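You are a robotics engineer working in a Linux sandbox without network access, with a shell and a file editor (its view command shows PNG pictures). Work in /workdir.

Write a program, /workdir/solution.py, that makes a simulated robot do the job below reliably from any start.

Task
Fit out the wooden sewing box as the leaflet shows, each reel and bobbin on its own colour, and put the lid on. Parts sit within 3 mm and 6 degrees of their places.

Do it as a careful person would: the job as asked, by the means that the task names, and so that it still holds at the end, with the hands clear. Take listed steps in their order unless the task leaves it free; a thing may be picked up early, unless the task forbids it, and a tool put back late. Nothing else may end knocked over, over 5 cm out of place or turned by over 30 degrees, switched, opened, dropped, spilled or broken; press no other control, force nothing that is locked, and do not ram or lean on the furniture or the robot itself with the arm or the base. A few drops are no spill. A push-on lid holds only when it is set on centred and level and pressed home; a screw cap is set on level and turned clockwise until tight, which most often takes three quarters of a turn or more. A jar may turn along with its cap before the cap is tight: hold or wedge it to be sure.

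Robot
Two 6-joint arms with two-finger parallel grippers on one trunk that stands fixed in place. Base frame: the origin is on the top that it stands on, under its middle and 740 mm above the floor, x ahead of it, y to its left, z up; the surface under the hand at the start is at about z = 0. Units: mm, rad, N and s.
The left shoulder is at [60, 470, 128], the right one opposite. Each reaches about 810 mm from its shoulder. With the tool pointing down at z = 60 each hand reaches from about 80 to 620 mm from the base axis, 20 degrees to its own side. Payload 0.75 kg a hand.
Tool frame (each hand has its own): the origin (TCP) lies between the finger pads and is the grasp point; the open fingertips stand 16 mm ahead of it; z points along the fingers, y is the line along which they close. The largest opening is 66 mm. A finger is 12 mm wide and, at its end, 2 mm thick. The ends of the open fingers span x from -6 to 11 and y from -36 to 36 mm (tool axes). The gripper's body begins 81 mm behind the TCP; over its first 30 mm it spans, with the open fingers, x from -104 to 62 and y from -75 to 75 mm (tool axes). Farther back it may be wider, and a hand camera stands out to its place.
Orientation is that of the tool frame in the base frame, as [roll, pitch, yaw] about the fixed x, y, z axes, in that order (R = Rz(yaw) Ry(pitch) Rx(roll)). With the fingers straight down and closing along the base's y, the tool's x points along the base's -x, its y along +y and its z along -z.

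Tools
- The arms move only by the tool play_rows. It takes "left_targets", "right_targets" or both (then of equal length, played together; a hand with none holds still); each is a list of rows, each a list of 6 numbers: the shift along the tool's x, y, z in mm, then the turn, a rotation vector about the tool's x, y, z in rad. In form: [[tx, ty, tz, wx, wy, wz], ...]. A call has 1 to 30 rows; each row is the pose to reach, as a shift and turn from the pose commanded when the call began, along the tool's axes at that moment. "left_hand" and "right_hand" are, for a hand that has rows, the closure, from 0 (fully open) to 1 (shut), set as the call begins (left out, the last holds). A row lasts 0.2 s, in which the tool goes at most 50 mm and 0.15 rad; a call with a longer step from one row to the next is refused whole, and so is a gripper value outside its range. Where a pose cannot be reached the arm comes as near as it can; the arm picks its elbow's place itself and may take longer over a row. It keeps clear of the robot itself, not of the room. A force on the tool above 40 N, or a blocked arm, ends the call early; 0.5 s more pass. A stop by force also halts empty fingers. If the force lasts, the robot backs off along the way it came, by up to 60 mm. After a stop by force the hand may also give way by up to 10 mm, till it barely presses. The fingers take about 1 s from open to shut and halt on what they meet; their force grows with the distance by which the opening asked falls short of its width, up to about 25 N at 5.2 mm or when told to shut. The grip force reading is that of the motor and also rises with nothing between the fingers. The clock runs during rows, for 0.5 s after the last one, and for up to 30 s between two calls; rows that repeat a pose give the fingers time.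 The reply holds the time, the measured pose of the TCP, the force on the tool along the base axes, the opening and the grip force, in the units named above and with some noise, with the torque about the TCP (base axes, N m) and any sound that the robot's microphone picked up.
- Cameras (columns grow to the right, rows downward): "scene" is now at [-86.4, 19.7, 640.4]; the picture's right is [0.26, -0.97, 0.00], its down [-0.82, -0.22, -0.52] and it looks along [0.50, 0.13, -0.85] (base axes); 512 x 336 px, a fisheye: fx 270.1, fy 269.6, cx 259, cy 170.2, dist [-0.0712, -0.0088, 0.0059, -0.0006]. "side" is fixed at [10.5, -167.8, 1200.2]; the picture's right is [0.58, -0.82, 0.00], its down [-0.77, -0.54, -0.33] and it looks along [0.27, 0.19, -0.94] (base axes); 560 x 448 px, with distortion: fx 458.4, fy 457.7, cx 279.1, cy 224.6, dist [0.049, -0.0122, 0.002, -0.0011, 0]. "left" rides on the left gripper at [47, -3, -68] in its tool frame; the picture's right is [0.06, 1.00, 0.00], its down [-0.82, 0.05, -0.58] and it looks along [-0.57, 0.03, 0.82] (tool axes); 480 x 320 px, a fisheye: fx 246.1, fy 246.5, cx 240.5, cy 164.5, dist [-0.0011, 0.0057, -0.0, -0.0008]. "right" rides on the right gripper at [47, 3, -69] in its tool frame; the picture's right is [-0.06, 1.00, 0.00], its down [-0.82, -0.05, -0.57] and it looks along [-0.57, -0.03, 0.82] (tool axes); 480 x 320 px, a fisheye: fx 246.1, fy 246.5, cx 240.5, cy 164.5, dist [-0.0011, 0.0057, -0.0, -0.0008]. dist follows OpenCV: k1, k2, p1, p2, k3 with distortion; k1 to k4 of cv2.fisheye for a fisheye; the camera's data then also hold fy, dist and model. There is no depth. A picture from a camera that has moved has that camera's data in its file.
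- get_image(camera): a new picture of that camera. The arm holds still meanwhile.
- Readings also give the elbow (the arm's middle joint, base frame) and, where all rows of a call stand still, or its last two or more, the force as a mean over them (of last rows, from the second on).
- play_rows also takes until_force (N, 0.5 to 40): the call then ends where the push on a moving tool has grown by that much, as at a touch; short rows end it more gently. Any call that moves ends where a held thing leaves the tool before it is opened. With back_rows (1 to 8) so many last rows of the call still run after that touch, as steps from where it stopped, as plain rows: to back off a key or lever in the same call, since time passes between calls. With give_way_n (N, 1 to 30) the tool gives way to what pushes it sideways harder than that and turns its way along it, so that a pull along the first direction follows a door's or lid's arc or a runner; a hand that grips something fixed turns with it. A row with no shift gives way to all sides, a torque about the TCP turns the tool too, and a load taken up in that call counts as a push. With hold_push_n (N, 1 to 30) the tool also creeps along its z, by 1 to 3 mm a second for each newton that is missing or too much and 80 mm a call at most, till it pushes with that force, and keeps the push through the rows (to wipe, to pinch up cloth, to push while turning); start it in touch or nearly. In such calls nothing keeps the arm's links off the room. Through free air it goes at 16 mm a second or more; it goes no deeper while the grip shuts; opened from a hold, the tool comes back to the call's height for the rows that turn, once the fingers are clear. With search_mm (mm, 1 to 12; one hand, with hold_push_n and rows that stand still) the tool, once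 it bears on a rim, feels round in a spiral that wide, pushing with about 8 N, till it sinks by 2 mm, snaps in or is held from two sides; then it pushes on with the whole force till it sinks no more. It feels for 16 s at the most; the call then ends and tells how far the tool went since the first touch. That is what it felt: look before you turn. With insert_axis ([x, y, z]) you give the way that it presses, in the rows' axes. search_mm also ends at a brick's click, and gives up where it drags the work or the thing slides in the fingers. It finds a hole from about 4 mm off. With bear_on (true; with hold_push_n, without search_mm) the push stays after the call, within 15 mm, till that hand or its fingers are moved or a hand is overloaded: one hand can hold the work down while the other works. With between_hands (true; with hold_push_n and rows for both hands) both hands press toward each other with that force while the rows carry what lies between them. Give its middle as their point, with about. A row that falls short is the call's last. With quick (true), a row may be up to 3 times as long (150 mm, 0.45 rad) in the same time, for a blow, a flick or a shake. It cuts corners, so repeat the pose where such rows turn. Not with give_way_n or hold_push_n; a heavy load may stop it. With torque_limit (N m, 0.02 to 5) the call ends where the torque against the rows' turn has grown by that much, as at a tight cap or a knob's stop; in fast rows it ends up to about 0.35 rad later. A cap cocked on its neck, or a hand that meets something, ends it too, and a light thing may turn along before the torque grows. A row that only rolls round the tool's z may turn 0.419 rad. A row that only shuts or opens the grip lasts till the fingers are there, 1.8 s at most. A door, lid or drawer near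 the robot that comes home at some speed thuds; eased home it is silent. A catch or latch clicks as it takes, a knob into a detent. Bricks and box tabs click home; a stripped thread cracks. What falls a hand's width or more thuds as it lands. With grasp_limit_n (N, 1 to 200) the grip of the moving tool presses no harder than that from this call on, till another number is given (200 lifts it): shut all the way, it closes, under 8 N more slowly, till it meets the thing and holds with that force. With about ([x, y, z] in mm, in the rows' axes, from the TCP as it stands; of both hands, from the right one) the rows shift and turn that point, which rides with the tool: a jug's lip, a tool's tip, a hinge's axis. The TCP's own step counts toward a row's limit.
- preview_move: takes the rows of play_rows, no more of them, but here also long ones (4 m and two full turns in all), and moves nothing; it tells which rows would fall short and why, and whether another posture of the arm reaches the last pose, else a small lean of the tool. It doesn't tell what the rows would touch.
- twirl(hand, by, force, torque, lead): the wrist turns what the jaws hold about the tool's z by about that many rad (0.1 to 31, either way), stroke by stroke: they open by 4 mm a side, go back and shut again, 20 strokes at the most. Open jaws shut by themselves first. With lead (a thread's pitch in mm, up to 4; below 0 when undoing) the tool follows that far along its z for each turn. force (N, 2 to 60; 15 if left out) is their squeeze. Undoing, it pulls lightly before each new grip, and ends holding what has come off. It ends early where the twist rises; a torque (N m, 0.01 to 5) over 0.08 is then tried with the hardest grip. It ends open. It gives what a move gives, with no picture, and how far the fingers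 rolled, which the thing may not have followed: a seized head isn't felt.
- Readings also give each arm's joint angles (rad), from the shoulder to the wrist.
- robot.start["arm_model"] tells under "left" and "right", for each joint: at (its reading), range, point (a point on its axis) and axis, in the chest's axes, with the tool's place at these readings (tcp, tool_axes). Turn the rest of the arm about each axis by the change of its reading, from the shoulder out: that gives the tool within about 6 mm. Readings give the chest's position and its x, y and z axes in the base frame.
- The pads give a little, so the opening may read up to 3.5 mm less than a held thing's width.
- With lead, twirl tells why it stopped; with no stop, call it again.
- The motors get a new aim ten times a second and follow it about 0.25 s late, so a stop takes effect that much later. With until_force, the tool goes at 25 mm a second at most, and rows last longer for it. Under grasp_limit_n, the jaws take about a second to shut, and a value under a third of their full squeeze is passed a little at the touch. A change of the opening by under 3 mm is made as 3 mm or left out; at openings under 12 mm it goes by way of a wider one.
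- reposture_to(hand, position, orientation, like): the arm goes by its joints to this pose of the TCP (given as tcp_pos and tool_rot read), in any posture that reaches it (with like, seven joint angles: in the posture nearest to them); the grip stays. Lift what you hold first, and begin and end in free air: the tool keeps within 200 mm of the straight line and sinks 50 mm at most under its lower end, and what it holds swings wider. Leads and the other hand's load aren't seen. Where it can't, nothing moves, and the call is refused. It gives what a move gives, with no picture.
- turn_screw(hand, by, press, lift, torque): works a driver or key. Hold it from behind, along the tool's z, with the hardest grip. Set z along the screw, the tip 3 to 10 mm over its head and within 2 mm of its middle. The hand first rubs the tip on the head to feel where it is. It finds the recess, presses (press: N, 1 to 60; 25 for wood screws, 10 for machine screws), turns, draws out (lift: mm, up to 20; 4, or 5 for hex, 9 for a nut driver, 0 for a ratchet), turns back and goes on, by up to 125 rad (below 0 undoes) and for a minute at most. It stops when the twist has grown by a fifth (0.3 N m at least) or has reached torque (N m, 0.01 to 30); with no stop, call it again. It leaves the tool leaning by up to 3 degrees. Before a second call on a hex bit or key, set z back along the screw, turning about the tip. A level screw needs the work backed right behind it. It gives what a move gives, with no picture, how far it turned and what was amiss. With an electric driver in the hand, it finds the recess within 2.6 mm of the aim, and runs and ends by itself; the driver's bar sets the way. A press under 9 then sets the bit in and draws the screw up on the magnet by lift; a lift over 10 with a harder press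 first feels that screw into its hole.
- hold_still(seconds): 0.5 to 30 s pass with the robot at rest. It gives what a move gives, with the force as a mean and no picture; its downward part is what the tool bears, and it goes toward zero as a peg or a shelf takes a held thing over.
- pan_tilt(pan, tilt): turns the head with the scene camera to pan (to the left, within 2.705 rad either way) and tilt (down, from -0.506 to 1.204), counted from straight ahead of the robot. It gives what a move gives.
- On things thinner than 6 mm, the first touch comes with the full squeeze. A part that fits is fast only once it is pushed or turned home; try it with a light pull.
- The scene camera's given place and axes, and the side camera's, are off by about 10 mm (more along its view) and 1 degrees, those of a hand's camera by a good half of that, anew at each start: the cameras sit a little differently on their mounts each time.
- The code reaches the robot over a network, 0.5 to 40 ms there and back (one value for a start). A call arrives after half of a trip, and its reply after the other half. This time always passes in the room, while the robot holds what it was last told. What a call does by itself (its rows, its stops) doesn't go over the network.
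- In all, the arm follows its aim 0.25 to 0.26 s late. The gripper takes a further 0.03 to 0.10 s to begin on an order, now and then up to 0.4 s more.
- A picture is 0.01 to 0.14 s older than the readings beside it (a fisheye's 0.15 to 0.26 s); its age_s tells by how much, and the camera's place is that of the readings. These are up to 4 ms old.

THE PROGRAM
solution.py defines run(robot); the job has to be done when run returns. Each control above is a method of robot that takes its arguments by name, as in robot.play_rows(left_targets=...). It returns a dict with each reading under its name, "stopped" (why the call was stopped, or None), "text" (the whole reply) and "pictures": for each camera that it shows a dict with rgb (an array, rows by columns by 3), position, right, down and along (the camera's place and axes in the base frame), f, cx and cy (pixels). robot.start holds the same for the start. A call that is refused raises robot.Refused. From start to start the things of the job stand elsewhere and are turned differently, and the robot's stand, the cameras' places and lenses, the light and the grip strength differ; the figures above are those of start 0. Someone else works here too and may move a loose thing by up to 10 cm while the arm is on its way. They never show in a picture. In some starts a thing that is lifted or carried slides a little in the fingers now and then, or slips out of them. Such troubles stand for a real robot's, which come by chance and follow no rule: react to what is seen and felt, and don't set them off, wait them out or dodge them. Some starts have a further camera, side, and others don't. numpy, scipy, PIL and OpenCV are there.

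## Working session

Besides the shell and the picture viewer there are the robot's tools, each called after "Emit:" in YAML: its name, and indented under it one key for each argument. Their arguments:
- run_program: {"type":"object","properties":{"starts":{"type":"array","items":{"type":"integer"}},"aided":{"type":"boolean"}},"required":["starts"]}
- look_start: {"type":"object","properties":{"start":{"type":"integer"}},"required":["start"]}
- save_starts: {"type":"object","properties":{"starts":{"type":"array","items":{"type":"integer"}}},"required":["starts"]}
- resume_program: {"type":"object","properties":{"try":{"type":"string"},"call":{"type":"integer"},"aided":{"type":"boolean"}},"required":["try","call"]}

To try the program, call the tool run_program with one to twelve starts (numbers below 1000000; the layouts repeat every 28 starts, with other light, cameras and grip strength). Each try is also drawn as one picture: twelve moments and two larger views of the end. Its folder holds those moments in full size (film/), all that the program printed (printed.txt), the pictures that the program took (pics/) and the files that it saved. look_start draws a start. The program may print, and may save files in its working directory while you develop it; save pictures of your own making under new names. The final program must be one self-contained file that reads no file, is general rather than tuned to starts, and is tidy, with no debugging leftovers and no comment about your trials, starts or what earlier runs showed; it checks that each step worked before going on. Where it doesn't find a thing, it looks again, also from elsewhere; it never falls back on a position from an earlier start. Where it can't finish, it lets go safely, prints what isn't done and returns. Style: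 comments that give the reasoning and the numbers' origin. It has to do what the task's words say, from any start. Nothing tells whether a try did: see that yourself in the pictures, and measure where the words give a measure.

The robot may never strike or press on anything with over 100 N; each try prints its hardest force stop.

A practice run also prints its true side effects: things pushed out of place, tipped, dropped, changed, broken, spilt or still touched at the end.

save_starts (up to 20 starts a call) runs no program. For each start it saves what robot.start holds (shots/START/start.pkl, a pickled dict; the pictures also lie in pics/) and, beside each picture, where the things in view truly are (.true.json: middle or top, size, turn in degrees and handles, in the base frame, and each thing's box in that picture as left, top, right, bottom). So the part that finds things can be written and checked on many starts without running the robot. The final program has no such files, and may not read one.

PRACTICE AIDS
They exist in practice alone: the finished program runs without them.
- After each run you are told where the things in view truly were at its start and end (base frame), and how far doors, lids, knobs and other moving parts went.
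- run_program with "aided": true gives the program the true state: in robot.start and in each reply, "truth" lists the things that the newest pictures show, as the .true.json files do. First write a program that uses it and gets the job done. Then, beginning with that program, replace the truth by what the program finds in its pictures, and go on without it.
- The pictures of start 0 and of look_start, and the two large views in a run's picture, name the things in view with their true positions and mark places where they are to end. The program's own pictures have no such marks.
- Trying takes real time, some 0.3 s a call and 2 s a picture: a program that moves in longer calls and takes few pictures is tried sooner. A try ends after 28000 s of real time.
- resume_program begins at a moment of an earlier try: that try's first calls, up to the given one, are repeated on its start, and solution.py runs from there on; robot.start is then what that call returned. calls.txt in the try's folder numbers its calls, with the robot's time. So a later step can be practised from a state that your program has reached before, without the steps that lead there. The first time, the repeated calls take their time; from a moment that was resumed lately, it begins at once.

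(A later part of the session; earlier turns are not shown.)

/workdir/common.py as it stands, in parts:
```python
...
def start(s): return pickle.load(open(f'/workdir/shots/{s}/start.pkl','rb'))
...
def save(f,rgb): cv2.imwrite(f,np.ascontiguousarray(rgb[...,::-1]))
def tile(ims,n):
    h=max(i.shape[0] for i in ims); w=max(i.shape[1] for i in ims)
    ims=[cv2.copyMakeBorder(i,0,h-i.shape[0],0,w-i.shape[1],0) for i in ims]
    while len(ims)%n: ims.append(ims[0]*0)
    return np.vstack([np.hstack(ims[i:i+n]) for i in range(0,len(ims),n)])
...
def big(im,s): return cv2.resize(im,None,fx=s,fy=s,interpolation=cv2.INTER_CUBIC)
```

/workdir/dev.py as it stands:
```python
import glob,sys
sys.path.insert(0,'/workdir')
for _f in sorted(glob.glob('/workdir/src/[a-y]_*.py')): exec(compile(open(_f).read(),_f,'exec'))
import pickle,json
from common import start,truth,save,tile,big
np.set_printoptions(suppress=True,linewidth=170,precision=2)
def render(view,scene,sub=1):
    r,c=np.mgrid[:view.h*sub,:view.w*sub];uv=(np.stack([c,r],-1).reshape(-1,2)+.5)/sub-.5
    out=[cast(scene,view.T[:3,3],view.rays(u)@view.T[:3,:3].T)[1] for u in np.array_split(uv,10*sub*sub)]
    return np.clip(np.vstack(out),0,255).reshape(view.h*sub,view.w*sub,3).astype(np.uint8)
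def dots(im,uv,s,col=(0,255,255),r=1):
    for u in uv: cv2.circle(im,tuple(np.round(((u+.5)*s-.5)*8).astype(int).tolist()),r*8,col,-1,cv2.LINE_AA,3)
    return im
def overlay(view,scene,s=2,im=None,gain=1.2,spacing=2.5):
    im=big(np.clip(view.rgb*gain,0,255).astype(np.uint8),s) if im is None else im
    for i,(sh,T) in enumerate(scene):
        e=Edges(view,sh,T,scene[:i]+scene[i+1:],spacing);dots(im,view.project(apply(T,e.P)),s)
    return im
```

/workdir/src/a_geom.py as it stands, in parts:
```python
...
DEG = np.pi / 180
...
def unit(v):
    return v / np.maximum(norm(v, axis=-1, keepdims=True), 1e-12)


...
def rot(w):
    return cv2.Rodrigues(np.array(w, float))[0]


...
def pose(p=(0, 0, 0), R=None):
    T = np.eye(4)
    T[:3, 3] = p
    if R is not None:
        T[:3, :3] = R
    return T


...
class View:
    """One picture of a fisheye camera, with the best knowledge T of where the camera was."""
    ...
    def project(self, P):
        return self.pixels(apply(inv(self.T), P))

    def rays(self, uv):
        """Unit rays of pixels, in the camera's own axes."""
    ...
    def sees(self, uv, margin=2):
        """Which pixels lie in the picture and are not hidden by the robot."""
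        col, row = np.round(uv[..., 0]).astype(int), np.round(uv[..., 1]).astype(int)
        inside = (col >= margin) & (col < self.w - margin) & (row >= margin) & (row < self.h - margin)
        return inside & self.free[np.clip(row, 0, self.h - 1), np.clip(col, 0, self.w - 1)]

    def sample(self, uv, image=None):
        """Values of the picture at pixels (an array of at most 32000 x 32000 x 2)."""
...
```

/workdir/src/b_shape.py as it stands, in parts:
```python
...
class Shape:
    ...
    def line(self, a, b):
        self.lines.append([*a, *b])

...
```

```bash
cd /workdir && cat tmp/boxm.py tmp/balib.py tmp/kin.py explib2.py
```

```text
COL=dict(r=(160,40,35),y=(195,150,25),g=(45,110,50),b=(45,65,130))
G=dict(X=140,Y=96,H=68,wx=135,wy=91,lx=131,ly=87,lz=60,fz=6,sl=2.5,sx=42,sy=0,rx1=107,rx2=67,ry=46,rr=17,rh=5,pr=2.5,ph=38,
 bx=37,by0=10,by1=84,bz=32,ox=19,oy0=28,oy1=66,orr=14,oh=4,qr=2,qh=46,
 ax=-91,ay=-42,ar0=28,ar1=30.5,ah=12,tx=89,ty=-42,tr0=26,tr1=28.5,th=12,nx=19,ny=-42,nr0=10,nr1=12.5,nh=28,hx=-19,hy=-42,hr=12,hh=24,hr2=5,hh2=40)
def box_shape(g):
    globals().update({'_'+k:v for k,v in g.items()});s=Shape()
    s.block((-_wx,_wx),(-_wy,_wy),(0,_fz),FELT,edges=False)
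    for k in(-1,1):
        s.block((-_X,_X),sorted((k*_wy,k*_Y)),(0,_H),WOOD,.5);s.block(sorted((k*_wx,k*_X)),(-_wy,_wy),(0,_H),WOOD,.5)
        for x in((-_wx,-_sx-_sl),(-_sx+_sl,_sx-_sl),(_sx+_sl,_wx)): s.block(x,sorted((k*_ly,k*_wy)),(_fz,_lz),WOOD,.5)
        for y in((-_ly,_sy-_sl),(_sy+_sl,_ly)): s.block(sorted((k*_lx,k*_wx)),y,(_fz,_lz),WOOD,.5)
        for x in(-_sx,_sx): s.block((x-_sl+.01,x+_sl-.01),sorted((k*(_ly+.01),k*_wy)),(_fz,_lz-3),DIM,.5,False)
        s.block(sorted((k*(_lx+.01),k*_wx)),(_sy-_sl+.01,_sy+_sl-.01),(_fz,_lz-3),DIM,.5,False)
    s.block((-_bx,_bx),(_by0,_by1),(_fz,_bz),WOOD,.45)
    for c,x in zip('rygb',(-_rx1,-_rx2,_rx2,_rx1)):
        s.turned(x,_ry,[(_rr,_fz+.2),(_rh,_fz+.2)],COL[c]).turned(x,_ry,[(_pr,_fz),(_pr,_ph),(0,_ph)],WOOD)
    for c,x,y in zip('rygb',(-_ox,_ox,-_ox,_ox),(_oy1,_oy1,_oy0,_oy0)):
        s.turned(x,y,[(_orr,_bz+.2),(_oh,_bz+.2)],COL[c]).turned(x,y,[(_qr,_bz),(_qr,_qh),(0,_qh)],BRASS)
    for x,y,a,b,h in((_ax,_ay,_ar0,_ar1,_ah),(_tx,_ty,_tr0,_tr1,_th),(_nx,_ny,_nr0,_nr1,_nh)):
        s.turned(x,y,[(b,_fz),(b,h),(a,h),(a,_fz)],WOOD,.45)
    s.turned(_hx,_hy,[(_hr,_fz),(_hr,_hh),(_hr2,_hh),(_hr2,_hh2),(0,_hh2)],WOOD,.5)
    return s
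def darkmask(v):
    m=(v.smooth.max(2)<52)&(np.ptp(v.smooth,axis=2)<16);m=cv2.morphologyEx(m.astype(np.uint8),cv2.MORPH_OPEN,np.ones((5,5)))
    v.free&=cv2.dilate(m,np.ones((9,9)))==0
def camfit(v,sh,T0,reaches=(10,6,3,2)):
    for reach in reaches:
        e=Edges(v,sh,np.eye(4));pl,w=e.measure(inv(v.T),reach)
        def f(x): return np.r_[e.misfit(inv(step(v.T,x)),pl)*np.sqrt(w),gap(step(v.T,x),T0)/np.r_[[8]*3,[.05]*3]]
        s=least_squares(f,np.zeros(6),loss='cauchy',f_scale=reach/5,x_scale=[1,1,1,.005,.005,.005]);v.T=step(v.T,s.x)
    r=e.misfit(inv(v.T),pl);return len(e),((w>.3)&(abs(r)<1)).mean(),np.median(abs(r[w>.3]))
def coarse(v,sh):
    e=Edges(v,sh,np.eye(4),spacing=4.);best=[]
    uv,al,ac=e.where(inv(v.T));s,st,good=e.profiles(inv(v.T),36);good=good*np.minimum(st/.1,1);good=cv2.GaussianBlur(good.astype(np.float32),(0,1),3,sigmaY=.01)
    for a in np.arange(-.06,.061,.015):
      for dx in range(-30,31,2):
        d=np.stack([np.full(31,dx),np.arange(-30,31,2)],1)[:,None]+a*(uv-v.centre)[:,::-1]*(1,-1)
        k=np.clip(np.round(((d*ac).sum(2)-s[0])*2).astype(int),0,len(s)-1);sc=good[np.arange(len(uv)),k].mean(1);j=sc.argmax();best.append((sc[j],d[j]))
    d=max(best,key=lambda b:b[0])[1];R=Rotation.align_vectors(v.rays(uv),v.rays(uv+d))[0].as_matrix();v.T=v.T@pose(R=R)
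from scipy.spatial import cKDTree
def bundle(views,maker,G,fixed=(),reaches=(5,4,3,2.5,2,2),posesig=(8,.05),others=None,spacing=2.5,verbose=True):
    """views have .T = camera in object frame"""
    G=dict(G);keys=[k for k in G if k not in fixed];T0=[v.T.copy() for v in views];G0=dict(G)
    for reach in reaches:
        Gj={k:x+1e-3*np.sin(1+i*7.3) for i,(k,x) in enumerate(G.items())}
        sh=maker(Gj);alts=[maker(dict(Gj,**{k:Gj[k]+1e-6})) for k in keys];data=[]
        for j,v in enumerate(views):
            e=Edges(v,sh,np.eye(4),others(j) if others else (),spacing=spacing)
            pl,w=e.measure(inv(v.T),reach)
            Pall=sh.edges(v.T[:3,3],spacing)[0];ix=cKDTree(Pall).query(e.P)[1]
            dP=np.stack([(a.edges(v.T[:3,3],spacing)[0][ix]-Pall[ix])/1e-6 for a in alts],2).astype(np.float32)
            data.append([e.P.copy(),pl,w,dP])
        for it in range(4):
            n=len(keys);H=np.eye(n)/25;b=np.array([(G0[k]-G[k]) for k in keys])/25;back=[];rs=[]
            for j,(v,(P,pl,w,dP)) in enumerate(zip(views,data)):
                d=P-v.T[:3,3];m=pl@v.T[:3,:3].T*v.f/norm(d,axis=1)[:,None];r=(m*d).sum(1);W=w/(1+(r/(reach/5))**2);rs.append(abs(r[w>.3]))
                A=np.c_[-m,np.cross(m,d)];B=np.einsum('ni,nik->nk',m,dP);pr=1/np.repeat(posesig,3)**2
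                Haa=A.T*W@A+np.diag(pr);Hab=A.T*W@B;ba=-A.T*W@r-pr*gap(v.T,T0[j]);K=np.linalg.inv(Haa)
                H+=B.T*W@B-Hab.T@K@Hab;b+=-B.T*W@r-Hab.T@K@ba;back.append((K,Hab,ba))
            x=np.linalg.solve(H,b)
            for k,xx in zip(keys,x):G[k]+=xx
            for v,dd,(K,Hab,ba) in zip(views,data,back): v.T=step(v.T,K@(ba-Hab@x));dd[0]+=dd[3]@x
        if verbose:print('reach',reach,'median',np.median(np.concatenate(rs)),np.mean(np.concatenate(rs)<1))
    print({k:round(float(x),2) for k,x in G.items()});return G
from common import rpy
SH=dict(left=np.array([60,470,128.]),right=np.array([60,-470,128.]))
class Kin:
    def __init__(s,st,side):
        m=st['arm_model'][side];k=[0,1,3,4,5,6];s.q0=np.array(m['at'])[k];s.pt=np.array(m['point'])[k]+[0,0,128];s.ax=unit(np.array(m['axis'])[k])
        u,_,vt=np.linalg.svd(np.array(m['tool_axes']).T);s.T0=pose(np.array(m['tcp'])+[0,0,128],u@vt)
    def chain(s,q):
        T=np.eye(4);P=[];A=[]
        for j in range(6):
            P.append(apply(T,s.pt[j]));A.append(T[:3,:3]@s.ax[j]);R=rot(s.ax[j]*(q[j]-s.q0[j]));T=T@pose(s.pt[j]-R@s.pt[j],R)
        return T@s.T0,np.array(P),np.array(A)
    def fk(s,q): return s.chain(q)[0]
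    def ik(s,T,q):
        q=q.copy()
        for _ in range(15):
            F,P,A=s.chain(q);J=np.c_[np.cross(A,F[:3,3]-P),A].T;q+=np.linalg.solve(J,gap(T,F))
        return q
def qof(o,side): return np.array(o[side+'_joint angles'])[[0,1,3,4,5,6]]
def Tof(o,side): return pose(o[side+'_tcp_pos'],rpy(o[side+'_tool_rot']))
import pickle
np.set_printoptions(suppress=True,linewidth=170,precision=2)
def rpy(r): return Rotation.from_euler('xyz',r).as_matrix()
DOWN=np.diag([-1.,1,-1])
def down(yaw=0,pitch=0,roll=0): return rot([0,0,yaw])@rot([0,pitch,0])@rot([roll,0,0])@DOWN
LOG=[]
class A:
    def __init__(s,robot,side):
        s.r=robot;s.side=side;s.K=Kin(robot.start,side);s.take(robot.start);s.C=s.T.copy();s.qc=s.q.copy()
    def take(s,o):
        s.o=o;s.T=Tof(o,s.side);s.q=s.K.ik(s.T,qof(o,s.side))
    def repost(s,T):
        o=s.r.reposture_to(hand=s.side,position=T[:3,3].tolist(),orientation=Rotation.from_matrix(T[:3,:3]).as_euler('xyz').tolist());s.take(o);s.C=T;s.qc=s.K.ik(T,s.q);return o
    def play(s,Ts,**kw):
        rows=[np.r_[(inv(s.C)@T)[:3,3],rotvec(inv(s.C)@T)].tolist() for T in Ts]
        o=s.r.play_rows(**{s.side+'_targets':rows},**kw);s.take(o);s.C=Ts[-1];s.qc=s.K.ik(s.C,s.q);return o
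    def qplay(s,qs,**kw): return s.play([s.K.fk(q) for q in qs],**kw)
    def go(s,T,hand=None,st=35,**kw):
        d=gap(T,s.C);n=int(max(1,np.ceil(norm(d[:3])/st),np.ceil(norm(d[3:])/.14)));Ts=[step(s.C,d*(i+1)/n) for i in range(n)]
        if hand is not None:kw[s.side+'_hand']=hand
        for i in range(0,n,30):o=s.play(Ts[i:i+30],**kw)
        if norm(gap(s.T,T)[:3])>20 or o['stopped']: print('FAR',T[:3,3],gap(s.T,T),o['text'])
        return o
    def grip(s,h,**kw): return s.play([s.C],**{s.side+'_hand':h},**kw)
    def snap(s,tag=None):
        o=s.r.get_image(camera=s.side)
        LOG.append(dict(side=s.side,pic=o['pictures'][s.side],o={k:v for k,v in s.o.items() if k not in('pictures','truth','arm_model')},tag=tag,truth=o.get('truth')))
```

View /workdir/start0/pics/000_scene.png

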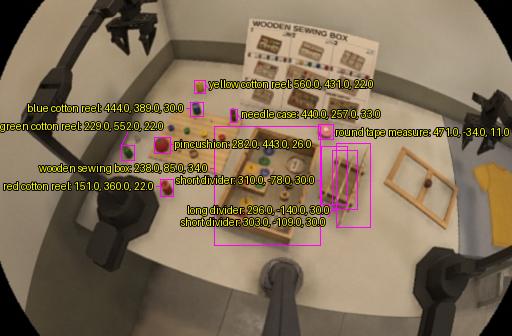

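```bash
cd /workdir && cat > tmp/v.py <<'E'
from dev import *
L=pickle.load(open('runs/008_start0/log.pkl','rb'))
print(L.keys() if isinstance(L,dict) else len(L))
L=L['log'] if isinstance(L,dict) else L
for i,e in enumerate(L): print(i,e['side'],e['tag'],e['o'][e['side']+'_grip_width'],end=' | ')
F=[e for e in L if e['tag']=='finger' or (isinstance(e['tag'],tuple) and e['tag'][0]=='finger')]
save('tmp/a.png',tile([np.clip(e['pic']['rgb']*1.5,0,255).astype(np.uint8) for e in F[:6]],3))
E
PYTHONPATH=. python tmp/v.py; cat solution.py | tail -50
```

```text
        o=s.r.play_rows(**{s.side+'_targets':rows},**kw);s.take(o);s.C=Ts[-1];s.qc=s.K.ik(s.C,s.q);return o
    def qplay(s,qs,**kw): return s.play([s.K.fk(q) for q in qs],**kw)
    def go(s,T,hand=None,st=35,**kw):
        d=gap(T,s.C);n=int(max(1,np.ceil(norm(d[:3])/st),np.ceil(norm(d[3:])/.14)));Ts=[step(s.C,d*(i+1)/n) for i in range(n)]
        if hand is not None:kw[s.side+'_hand']=hand
        for i in range(0,n,30):o=s.play(Ts[i:i+30],**kw)
        if norm(gap(s.T,T)[:3])>20 or o['stopped']: print('FAR',T[:3,3],gap(s.T,T),o['text'])
        return o
    def grip(s,h,**kw): return s.play([s.C],**{s.side+'_hand':h},**kw)
    def snap(s,tag=None):
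        o=s.r.get_image(camera=s.side)
        LOG.append(dict(side=s.side,pic=o['pictures'][s.side],o={k:v for k,v in s.o.items() if k not in('pictures','truth','arm_model')},tag=tag,truth=o.get('truth')))
def look(a,target,az,el,dist,tag):
    "camera at dist from target; az: heading of view; el: angle from vertical; target 12 deg above the axis"
    R=down(az,-(el+12*DEG-35*DEG));d=np.array([np.cos(az)*np.sin(el),np.sin(az)*np.sin(el),-np.cos(el)])
    T=pose(np.array(target)-d*dist-R@[47,0,-68.5],R)
    hi=max(T[2,3],a.C[2,3],130)
    if norm(T[:2,3]-a.C[:2,3])>30 or norm(rotvec(T@inv(a.C)))>.5:
        a.go(raised(a.C,hi-a.C[2,3]));a.go(raised(T,hi-T[2,3]))
    a.go(T);a.snap(tag)
def run(robot):
    L=A(robot,'left');R=A(robot,'right')
    L.repost(pose((350,400,250),down()));R.repost(pose((350,-400,250),down()))
    for a in(L,R):
        for h in(0,.25,.5,.7,.85,1): a.grip(h);a.snap('finger')
        a.grip(0)
    if abs(robot.start['head pan, tilt'][0]-.26)<.01:
      for n,p in dict(reel=(444,389,30),bob=(354,325,21),pin=(282,443,26),thim=(292,556,11),needle=(440,257,33),tape=(471,-34,11),reely=(560,431,22)).items():
        az=np.arctan2(p[1]-470,p[0]-60)
        if n=='tape':
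            L.go(pose((350,400,250),down()));az=np.arctan2(p[1]+470,p[0]-60)
        a=R if n=='tape' else L
        for da,el,dist in((0,5,135),(0,40,140),(.7,50,150),(-.7,30,140)):
            if n=='tape':el=max(el,35);dist+=20;da*=.3
            if n=='reely':el=max(el,20)
            look(a,p,az+da,el*DEG,dist,n)
        a.go(raised(a.C,100))
      for t,az,el,dist in(((296,-140,30),1.35,50,190),((303,-109,30),1.35,20,200),((303,-109,30),.3,30,200),((303,-109,30),2.4,30,200),((400,-130,30),.3,20,130),((300,-360,10),0,5,270),((300,-360,10),1.2,30,230),((300,-360,20),.5,55,170)):
        look(R,t,az,el*DEG,dist,'rack')
      R.go(pose((350,-400,250),down()))
      TB=flat_pose(238,85,0,-5*DEG)
      for t,az,el,dist in(((-44,88,58),-1.65,8,110),((-44,-88,58),-1.65,45,130),((-132,0,58),-2.2,10,110),((68,44,38),-1.2,50,140),((0,44,42),-1.6,50,130),((0,-44,35),-1.6,45,150)):
        look(L,apply(TB,t),az,el*DEG,dist,'box')
      L.go(raised(L.C,100))
    else:
      L.go(pose((300,60,230),down(-1)))
      for yaw in(0,.8,1.57,-.8,-1.57,-2.4,-3.1):
        L.go(pose((300,60,230),down(yaw)));look(R,(300,60,290),1.3,75*DEG,260,'grip');LOG[-1]['other']=L.T
      L.grip(.6);L.go(pose((300,60,230),down(-1.57)));L.go(pose((300,60,230),down(-.2)));R.snap('grip');LOG[-1]['other']=L.T
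    pickle.dump(dict(log=LOG,start=robot.start),open('log.pkl','wb'))Traceback (most recent call last):
  File "/workdir/tmp/v.py", line 1, in <module>
    from dev import *
  File "/workdir/dev.py", line 3, in <module>
    for _f in sorted(glob.glob('/workdir/src/[a-y]_*.py')): exec(compile(open(_f).read(),_f,'exec'))
                                                            ~~~~^^^^^^^^^^^^^^^^^^^^^^^^^^^^^^^^^^^^
  File "/workdir/src/a_geom.py", line 3, in <module>
    import cv2
ModuleNotFoundError: No module named 'cv2'
```

```bash
cd /workdir && echo $PYTHONPATH; cat > py <<'E'
#!/bin/bash
cd /workdir; PYTHONPATH=$PYTHONPATH:/workdir OMP_NUM_THREADS=1 OPENBLAS_NUM_THREADS=1 exec python "$@"
E
chmod +x py; ./py tmp/v.py
```

```text
dict_keys(['log', 'start'])
0 left finger 65.9 | 1 left finger 50.0 | 2 left finger 32.9 | 3 left finger 20.0 | 4 left finger 10.0 | 5 left finger 0.0 | 6 right finger 65.9 | 7 right finger 50.0 | 8 right finger 32.9 | 9 right finger 20.0 | 10 right finger 10.0 | 11 right finger 0.0 | 12 left reel 65.9 | 13 left reel 65.9 | 14 left reel 65.9 | 15 left reel 65.9 | 16 left bob 65.9 | 17 left bob 65.9 | 18 left bob 65.9 | 19 left bob 65.9 | 20 left pin 65.9 | 21 left pin 65.9 | 22 left pin 65.9 | 23 left pin 65.9 | 24 left thim 65.9 | 25 left thim 65.9 | 26 left thim 65.9 | 27 left thim 65.9 | 28 left needle 65.9 | 29 left needle 65.9 | 30 left needle 65.9 | 31 left needle 65.9 | 32 right tape 65.9 | 33 right tape 65.9 | 34 right tape 65.9 | 35 right tape 65.9 | 36 left reely 65.9 | 37 left reely 65.9 | 38 left reely 65.9 | 39 left reely 65.9 | 40 right rack 65.9 | 41 right rack 65.9 | 42 right rack 65.9 | 43 right rack 65.9 | 44 right rack 65.9 | 45 right rack 65.9 | 46 right rack 65.9 | 47 right rack 65.9 | 48 left box 65.9 | 49 left box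 65.9 | 50 left box 65.9 | 51 left box 65.9 | 52 left box 65.9 | 53 left box 65.9 | 
```

View /workdir/tmp/a.png

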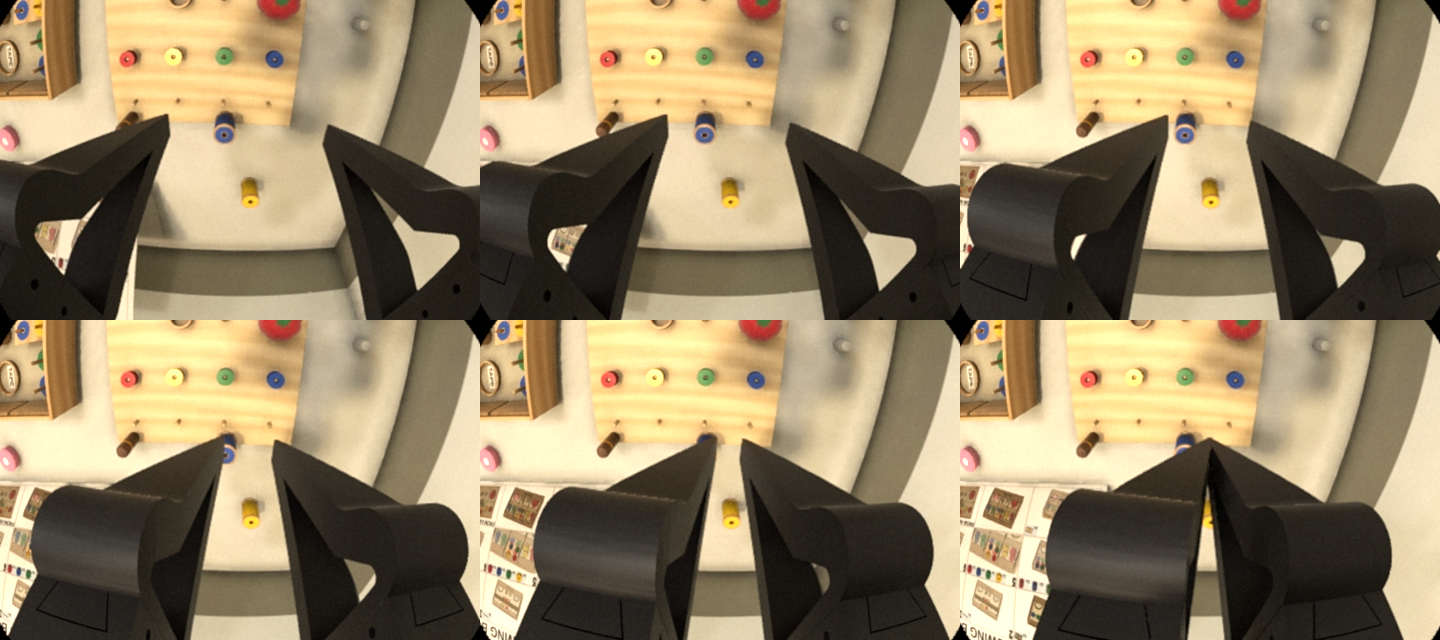

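```bash
cd /workdir && cat > tmp/v.py <<'E'
from dev import *
L=pickle.load(open('runs/008_start0/log.pkl','rb'))['log']
ims=[]
for i in (0,2,4):
    im=L[i]['pic']['rgb'].astype(float)
    im=(255*(im/255)**.5).astype(np.uint8)
    c=big(im[100:220,110:390],5)
    for x in range(120,390,20): cv2.putText(c,str(x),((x-110)*5,12),0,.4,(255,0,0));cv2.line(c,((x-110)*5+2,14),((x-110)*5+2,22),(255,0,0))
    for y in range(110,220,20): cv2.putText(c,str(y),(0,(y-100)*5+6),0,.4,(255,0,0));cv2.line(c,(28,(y-100)*5+2),(36,(y-100)*5+2),(255,0,0))
    ims.append(c[:450])
save('tmp/a.png',tile(ims,1))
L=pickle.load(open('runs/008_start13/log.pkl','rb'))['log']
G=[e for e in L if e['tag']=='grip']
save('tmp/b.png',tile([big((255*(e['pic']['rgb'][::-1,::-1][90:320,130:350]/255)**.55).astype(np.uint8),1.7) for e in G],4))
E
./py tmp/v.py
```

```text
(no output)
```

View /workdir/tmp/a.png

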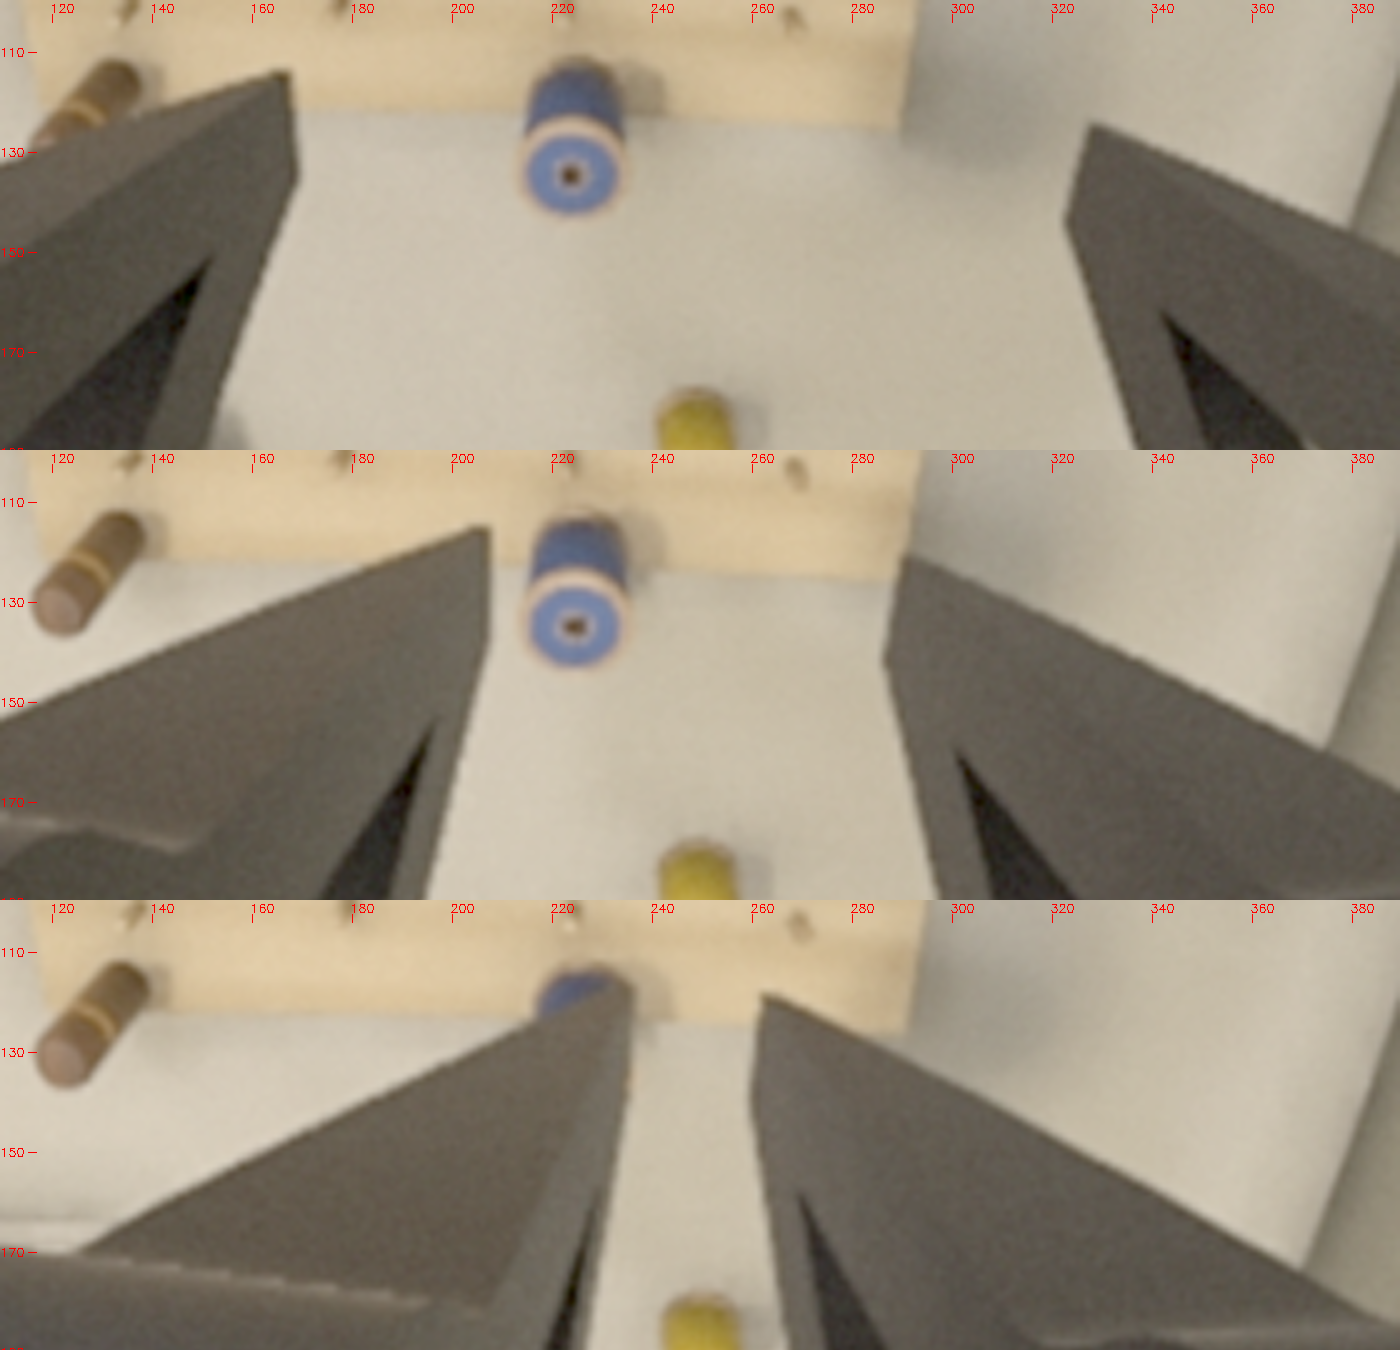

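View /workdir/tmp/b.png

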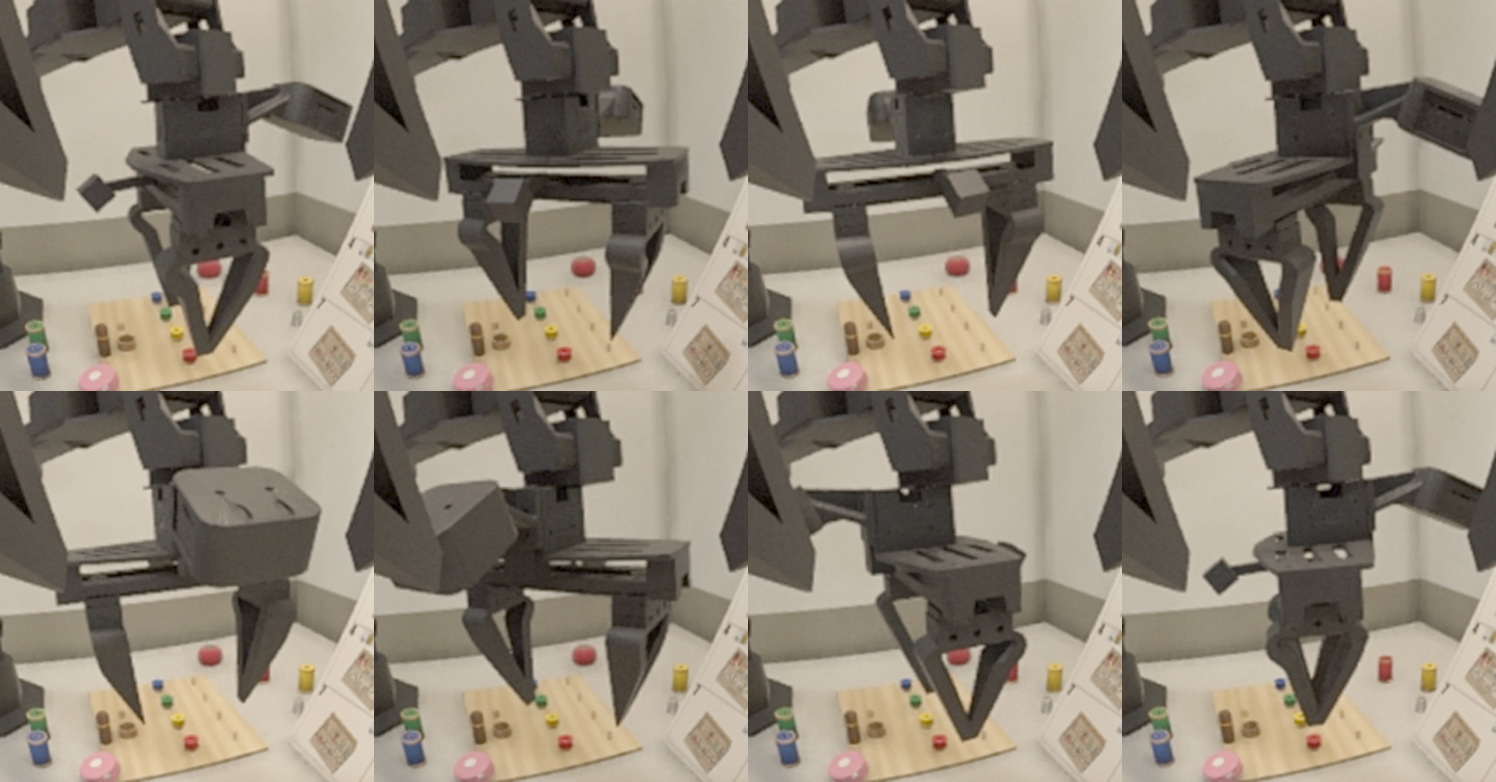

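```bash
cd /workdir && cat > tmp/f1.py <<'E'
from dev import *
L=pickle.load(open('runs/008_start0/log.pkl','rb'))['log']
M0=dict(left=pose((47,-3,-68.85),rot((-0.4903,-0.4616,1.4586))),right=pose((47,2.9,-68.5),rot((-0.4689,-0.4979,1.5734))))
dM=dict(left=pose([-2.97,.8,-4.5],rot(np.array([-.31,.07,.09])*DEG)),right=pose([.97,3.01,-5.13],rot(np.array([.27,.26,.27])*DEG)))
V=[]
for e in L[:12]:
    v=View(e['pic']);v.side=e['side'];v.T=M0[v.side]@dM[v.side];v.wd=e['o'][v.side+'_grip_width'];V.append(v)
def tri(obs):
    A=np.zeros((3,3));b=np.zeros(3)
    for i,k,uv in obs:
        v=V[i];d=v.T[:3,:3]@v.rays(np.array(uv,float));o=v.T[:3,3]-[0,k*v.wd/2,0];d=d*[1,k,1];o=o*[1,k,1]
        Pm=np.eye(3)-np.outer(d,d);A+=Pm;b+=Pm@o
    return np.linalg.solve(A,b)
for k,A,B in((-1,[(167.2,113.8),(207,114.7),(236,116.3)],[(169,135),(207.5,136),(236,137)]),(1,[(327.3,124),(289.3,120),(261.7,118)],[(322.3,143),(286,141),(259.5,139)])):
    print(k,tri([(i,k,u) for i,u in zip((0,2,4),A)]),tri([(i,k,u) for i,u in zip((0,2,4),B)]))
# lines: p = (x,y,z) two points each
def meas(v,k,a,b,reach):
    P=a+np.outer(np.linspace(.08,.92,25),b-a);P=(P+[0,v.wd/2,0])*[1,k,1];D=(b-a)*[1,k,1]
    uv=v.project(P);al=unit(v.project(P+1e-3*D)-uv);ac=al[:,::-1]*(1,-1);s=np.arange(-reach,reach+.1,.25)
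    g=v.sample(uv[:,None]+ac[:,None]*s[None,:,None]).mean(2);d=abs(g[:,2:]-g[:,:-2]);j=np.clip(d.argmax(1),1,len(s)-4);i=np.arange(len(j))
    w=np.clip(d-.6*d.max(1,keepdims=True),0,None);off=(w*s[1:-1]).sum(1)/(w.sum(1)+1e-9)
    ok=(d.max(1)>12)&v.sees(uv)
    return v.rays(uv+ac*off[:,None])[ok]@v.T[:3,:3].T
lines=dict(tip=([4,0,16],[-5,0,16]),inner=([-5,0,16],[-13,0,-14]),outer=([4,1,16],[12,11,-14]))
for side in('left','right'):
 for k in(-1,1):
  for n,(a,b) in lines.items():
    a=np.array(a,float);b=np.array(b,float);free=[1,2] if n=='tip' else [0,1]
    for reach in(14,8,4,2.5,2.5):
        obs=[(v,meas(v,k,a,b,reach)) for v in V if v.side==side and v.wd>5]
        def ab(x):
            a2,b2=a.copy(),b.copy();a2[free]+=x[:2];b2[free]+=x[2:];return a2,b2
        def f(x):
            a2,b2=ab(x);r=[]
            for v,d in obs:
                p,q=[(z+[0,v.wd/2,0])*[1,k,1]-v.T[:3,3] for z in(a2,b2)];r.append(d@unit(np.cross(p,q))*v.f)
            return np.concatenate(r+[x*.05])
        s=least_squares(f,np.zeros(4),loss='cauchy',f_scale=reach/6);a,b=ab(s.x)
    print(side,k,n,a,b,len(s.fun),np.median(abs(s.fun)).round(2))
E
./py tmp/f1.py
```

```text
-1 [ 8.52  0.32 16.58] [-0.24 -0.09 14.97]
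1 [ 8.32 -0.09 16.45] [-1.46  0.06 16.78]
left -1 tip [ 4.   -0.35 18.38] [-5.    0.62 11.33] 108 0.31
left -1 inner [-1.38  0.03 16.  ] [-12.58   3.14 -14.  ] 122 0.08
left -1 outer [ 8.8   1.44 16.  ] [ 14.88  14.39 -14.  ] 107 0.06
left 1 tip [ 4.   -0.05 18.17] [-5.    0.08 13.66] 126 0.45
left 1 inner [-2.15  0.05 16.  ] [-13.     3.09 -14.  ] 129 0.08
left 1 outer [ 7.67  3.42 16.  ] [ 13.63  16.61 -14.  ] 94 0.06
right -1 tip [ 4.   -0.36 17.49] [-5.    0.01 15.79] 129 0.33
right -1 inner [-2.37 -0.1  16.  ] [-13.27   2.95 -14.  ] 127 0.08
right -1 outer [ 8.04  2.52 16.  ] [ 13.86  16.15 -14.  ] 127 0.06
right 1 tip [ 4.   -0.08 18.04] [-5.    0.63 12.42] 129 0.39
right 1 inner [-1.65  0.21 16.  ] [-12.55   3.32 -14.  ] 129 0.06
right 1 outer [ 8.92  1.38 16.  ] [ 14.82  14.9  -14.  ] 128 0.07
```

```bash
cd /workdir && cat > tmp/v.py <<'E'
from dev import *
L=pickle.load(open('runs/008_start0/log.pkl','rb'))['log']
ims=[]
P=dict(reel=(444,389,30),bob=(354,325,21),pin=(282,443,26),thim=(292,556,11),needle=(440,257,33),tape=(471,-34,11))
for n,p in P.items():
  E=[e for e in L if e['tag']==n]
  for e in (E[0],E[2]):
    v=View(e['pic']);uv=v.project(np.array(p,float))+(0,0);h=64
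    c=cv2.getRectSubPix(v.rgb,(2*h,2*h),tuple(map(float,uv)))[::-1,::-1]
    ims.append(big(np.clip(c*1.2,0,255).astype(np.uint8),2.7))
save('tmp/a.png',tile(ims,4))
E
./py tmp/v.py; cat tmp/k2.py
```

```text
exec(open('dev.py').read());exec(open('tmp/kin.py').read());exec(open('tmp/boxm.py').read())
D=pickle.load(open('runs/005_start0/log.pkl','rb'));L=D['log'];G,Ts=pickle.load(open('tmp/G.pkl','rb'));TB=flat_pose(238,85,0,-5*DEG)
sh=box_shape(G)
for l in L[53:]:
    v=View(l['pic']);darkmask(v);v.T=Ts[52];camfit(v,sh,v.T,(10,10,6,3,2,2));Ts.append(v.T)
def grav(K,q):
    F,P,A=K.chain(q)
    C=[(P[1]+P[2])/2,(P[2]+P[4])/2,P[4]+(P[5]-P[4])*.6,apply(F,[-15,0,-90])];m=[.8,.75,.3,.7];first=[1,2,4,5]
    return np.array([sum(mm*9.81e-3*np.cross(c-P[j],-UP)@A[j] for c,mm,f in zip(C,m,first) if j<=f) for j in range(6)])
for side in('left','right'):
  K=Kin(D['start'],side);S=[]
  for l,T in zip(L,Ts):
    if l['side']!=side:continue
    Tr=Tof(l['o'],side);q=K.ik(Tr,qof(l['o'],side));M=inv(Tr)@View(l['pic']).T;S.append((q,M,TB@T,grav(K,q),View(l['pic']).T))
  dq=np.sign(np.diff([s[0] for s in S],axis=0,prepend=[S[0][0]]))
  for mode in range(3):
    def res(x,pr=True):
        r=[]
        for (q,M,T,g,Tc),sg in list(zip(S,dq))[:26]:
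            F=K.fk(q+x[:6]+(mode>0)*x[15:21]*g+(mode>1)*x[21:27]*sg)@M@pose(x[6:9],rot(x[9:12]))
            d=gap(flat_pose(x[12],x[13],0,x[14])@T,F);r.append(np.r_[d[:3],d[3:]*200])
        r=np.array(r)
        return np.r_[r.ravel(),x[:6]/.05*.3,x[6:9]/5*.3,x[9:12]/.01*.3,x[12:14]*.3/3,x[14]/.01*.3,x[15:21]/.05*.3,x[21:]/.01*.3] if pr else r
    s=least_squares(res,np.zeros(27));x=s.x;r=res(x,False)
    print(side,mode,'rms',r.std(0),'\n  off',x[:6]*1e3,'mount',x[6:9],x[9:12]/DEG,'box',x[12:15],'\n  comp',x[15:21]*1e3,'back',x[21:]*1e3)
  if side=='left':
    for q,M,T,g,Tc in S[26:]: d=gap(T,Tc);print(d[:3],d[3:]/DEG,(q-S[26][0])*1e3)
```

View /workdir/tmp/a.png

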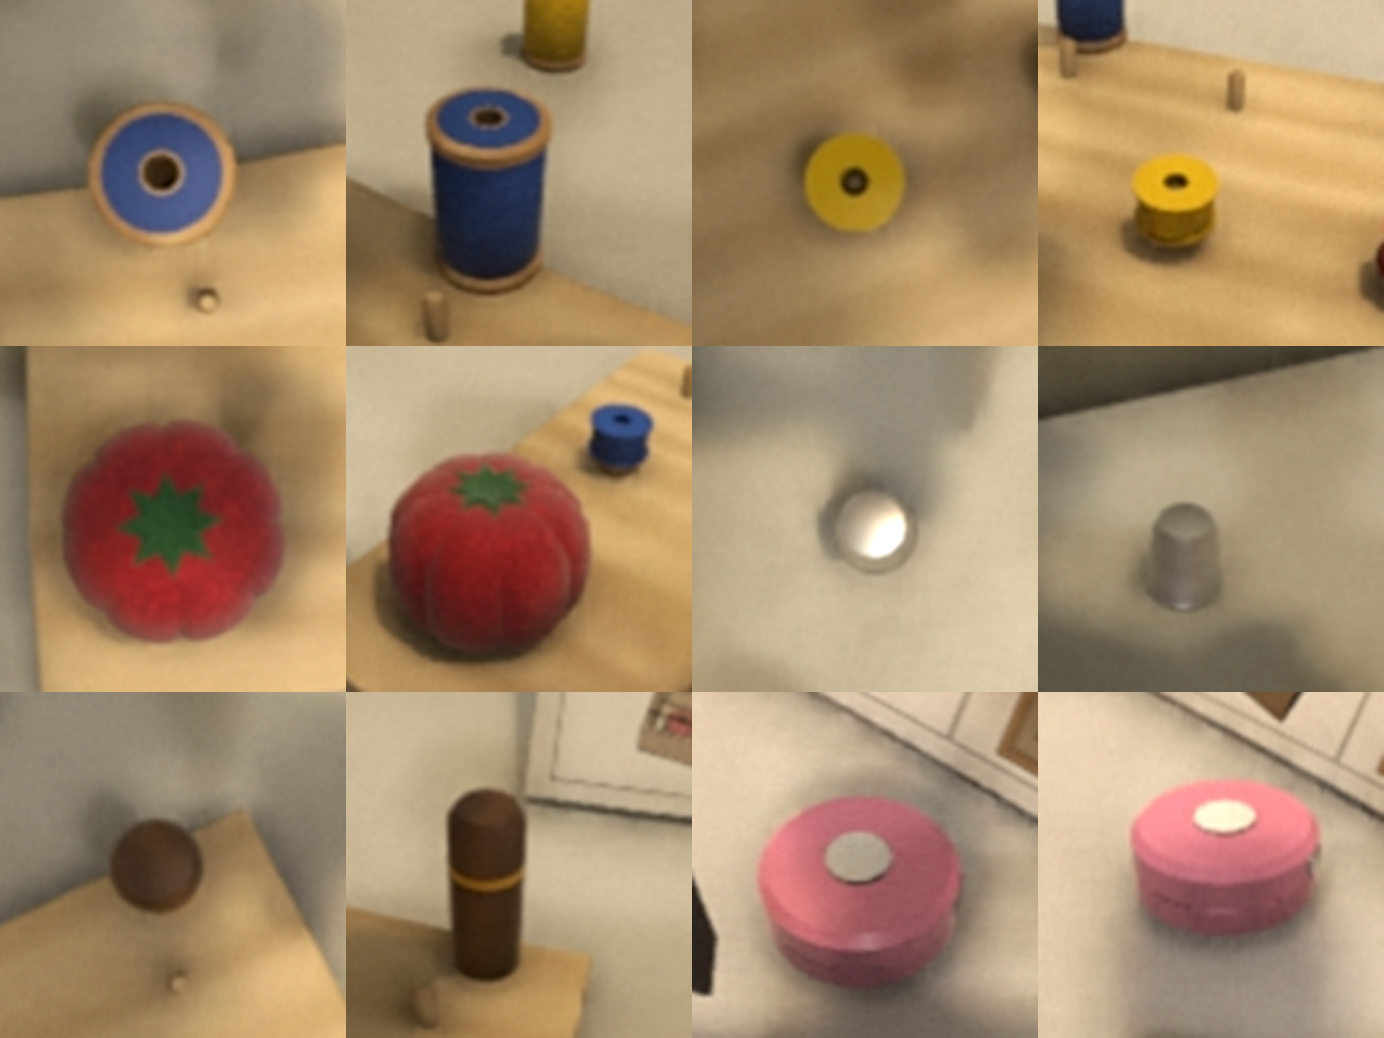

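```bash
cd /workdir && cat > tmp/v.py <<'E'
from dev import *
ims=[]
for s in range(28):
    st=start(s)
    if s<28: print(s,st['chest position'],st['head pan, tilt'],np.round(st['left_tcp_pos']),np.round(st['right_tcp_pos']),np.round(st['pictures']['scene']['position']))
for s in (1,10,12,22,15,3):
    ims.append(start(s)['pictures']['scene']['rgb'])
save('tmp/a.png',tile(ims,3))
E
./py tmp/v.py
```

```text
0 [0.0, 0.1, 128.0] [0.26, 1.021] [364. 473. 328.] [ 396. -470.  205.] [-86.  20. 640.]
1 [-0.0, 0.1, 128.3] [-0.187, 1.201] [382. 385. 294.] [291.  -1. 229.] [-100.  -11.  628.]
2 [0.1, 0.0, 128.1] [-0.258, 1.021] [369. 433. 316.] [ 396. -470.  204.] [-86. -20. 640.]
3 [0.1, 0.0, 127.8] [0.194, 1.201] [295. 334. 271.] [ 396. -470.  205.] [-100.   12.  628.]
4 [-0.1, -0.1, 128.0] [-0.119, 1.201] [288. 345. 286.] [ 396. -470.  205.] [-99.  -7. 628.]
5 [0.0, -0.1, 127.9] [-0.084, 0.791] [258. 376. 327.] [290.   1. 226.] [-69.  -8. 660.]
6 [0.0, 0.0, 128.0] [-0.119, 0.749] [306. 383. 338.] [ 396. -470.  204.] [-67. -11. 664.]
7 [-0.1, -0.1, 128.0] [-0.195, 0.944] [300. 462. 338.] [ 396. -470.  205.] [-80. -16. 646.]
8 [0.2, -0.1, 128.0] [-0.311, 1.014] [281. 343. 307.] [ 396. -469.  205.] [-87. -23. 641.]
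9 [-0.1, -0.1, 128.1] [0.016, 1.164] [299. 439. 266.] [ 396. -470.  204.] [-95.   1. 630.]
10 [-0.1, -0.1, 127.9] [0.019, 0.84] [414. 416. 253.] [290.  -2. 228.] [-71.   2. 656.]
11 [-0.1, -0.1, 128.1] [-0.122, 0.679] [283. 423. 314.] [ 396. -470.  205.] [-63. -12. 670.]
12 [0.1, -0.0, 128.0] [-0.305, 1.002] [340. 360. 299.] [ 396. -470.  205.] [-86. -23. 642.]
13 [0.0, -0.1, 127.9] [-0.147, 0.813] [246. 339. 354.] [ 396. -470.  204.] [-71. -13. 658.]
14 [0.0, 0.1, 127.9] [-0.152, 0.665] [298. 344. 359.] [ 396. -470.  205.] [-63. -15. 672.]
15 [-0.1, -0.0, 127.9] [0.024, 1.201] [321. 433. 275.] [ 396. -470.  204.] [-99.   2. 628.]
16 [-0.1, 0.1, 127.9] [-0.079, 0.747] [288. 304. 354.] [ 396. -470.  205.] [-66.  -7. 664.]
17 [-0.1, 0.0, 128.0] [0.096, 1.112] [294. 374. 340.] [290.   1. 228.] [-91.   7. 634.]
18 [-0.1, -0.0, 128.0] [-0.223, 1.201] [396. 390. 270.] [290.  -9. 226.] [-100.  -14.  628.]
19 [-0.1, -0.1, 127.9] [-0.066, 1.201] [292. 412. 351.] [ 396. -470.  205.] [-99.  -4. 628.]
20 [-0.1, -0.1, 127.9] [-0.199, 1.087] [279. 402. 342.] [ 396. -470.  205.] [-90. -14. 636.]
21 [-0.0, -0.1, 127.8] [-0.264, 1.162] [298. 342. 258.] [ 396. -470.  205.] [-98. -17. 630.]
22 [0.1, -0.2, 128.0] [-0.243, 1.201] [310. 329. 230.] [ 396. -470.  205.] [-100.  -15.  628.]
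23 [0.1, 0.1, 128.0] [-0.07, 0.955] [292. 372. 301.] [ 396. -470.  205.] [-79.  -6. 646.]
24 [0.1, 0.2, 127.9] [-0.206, 0.789] [288. 437. 259.] [ 396. -470.  205.] [-70. -19. 660.]
25 [0.0, 0.0, 128.0] [0.164, 0.794] [293. 299. 350.] [ 396. -470.  205.] [-70.  15. 660.]
26 [0.0, 0.1, 127.9] [-0.091, 0.873] [369. 410. 281.] [ 396. -471.  205.] [-74.  -8. 652.]
27 [0.0, 0.0, 128.0] [-0.155, 0.73] [315. 444. 280.] [ 396. -470.  205.] [-66. -15. 666.]
```

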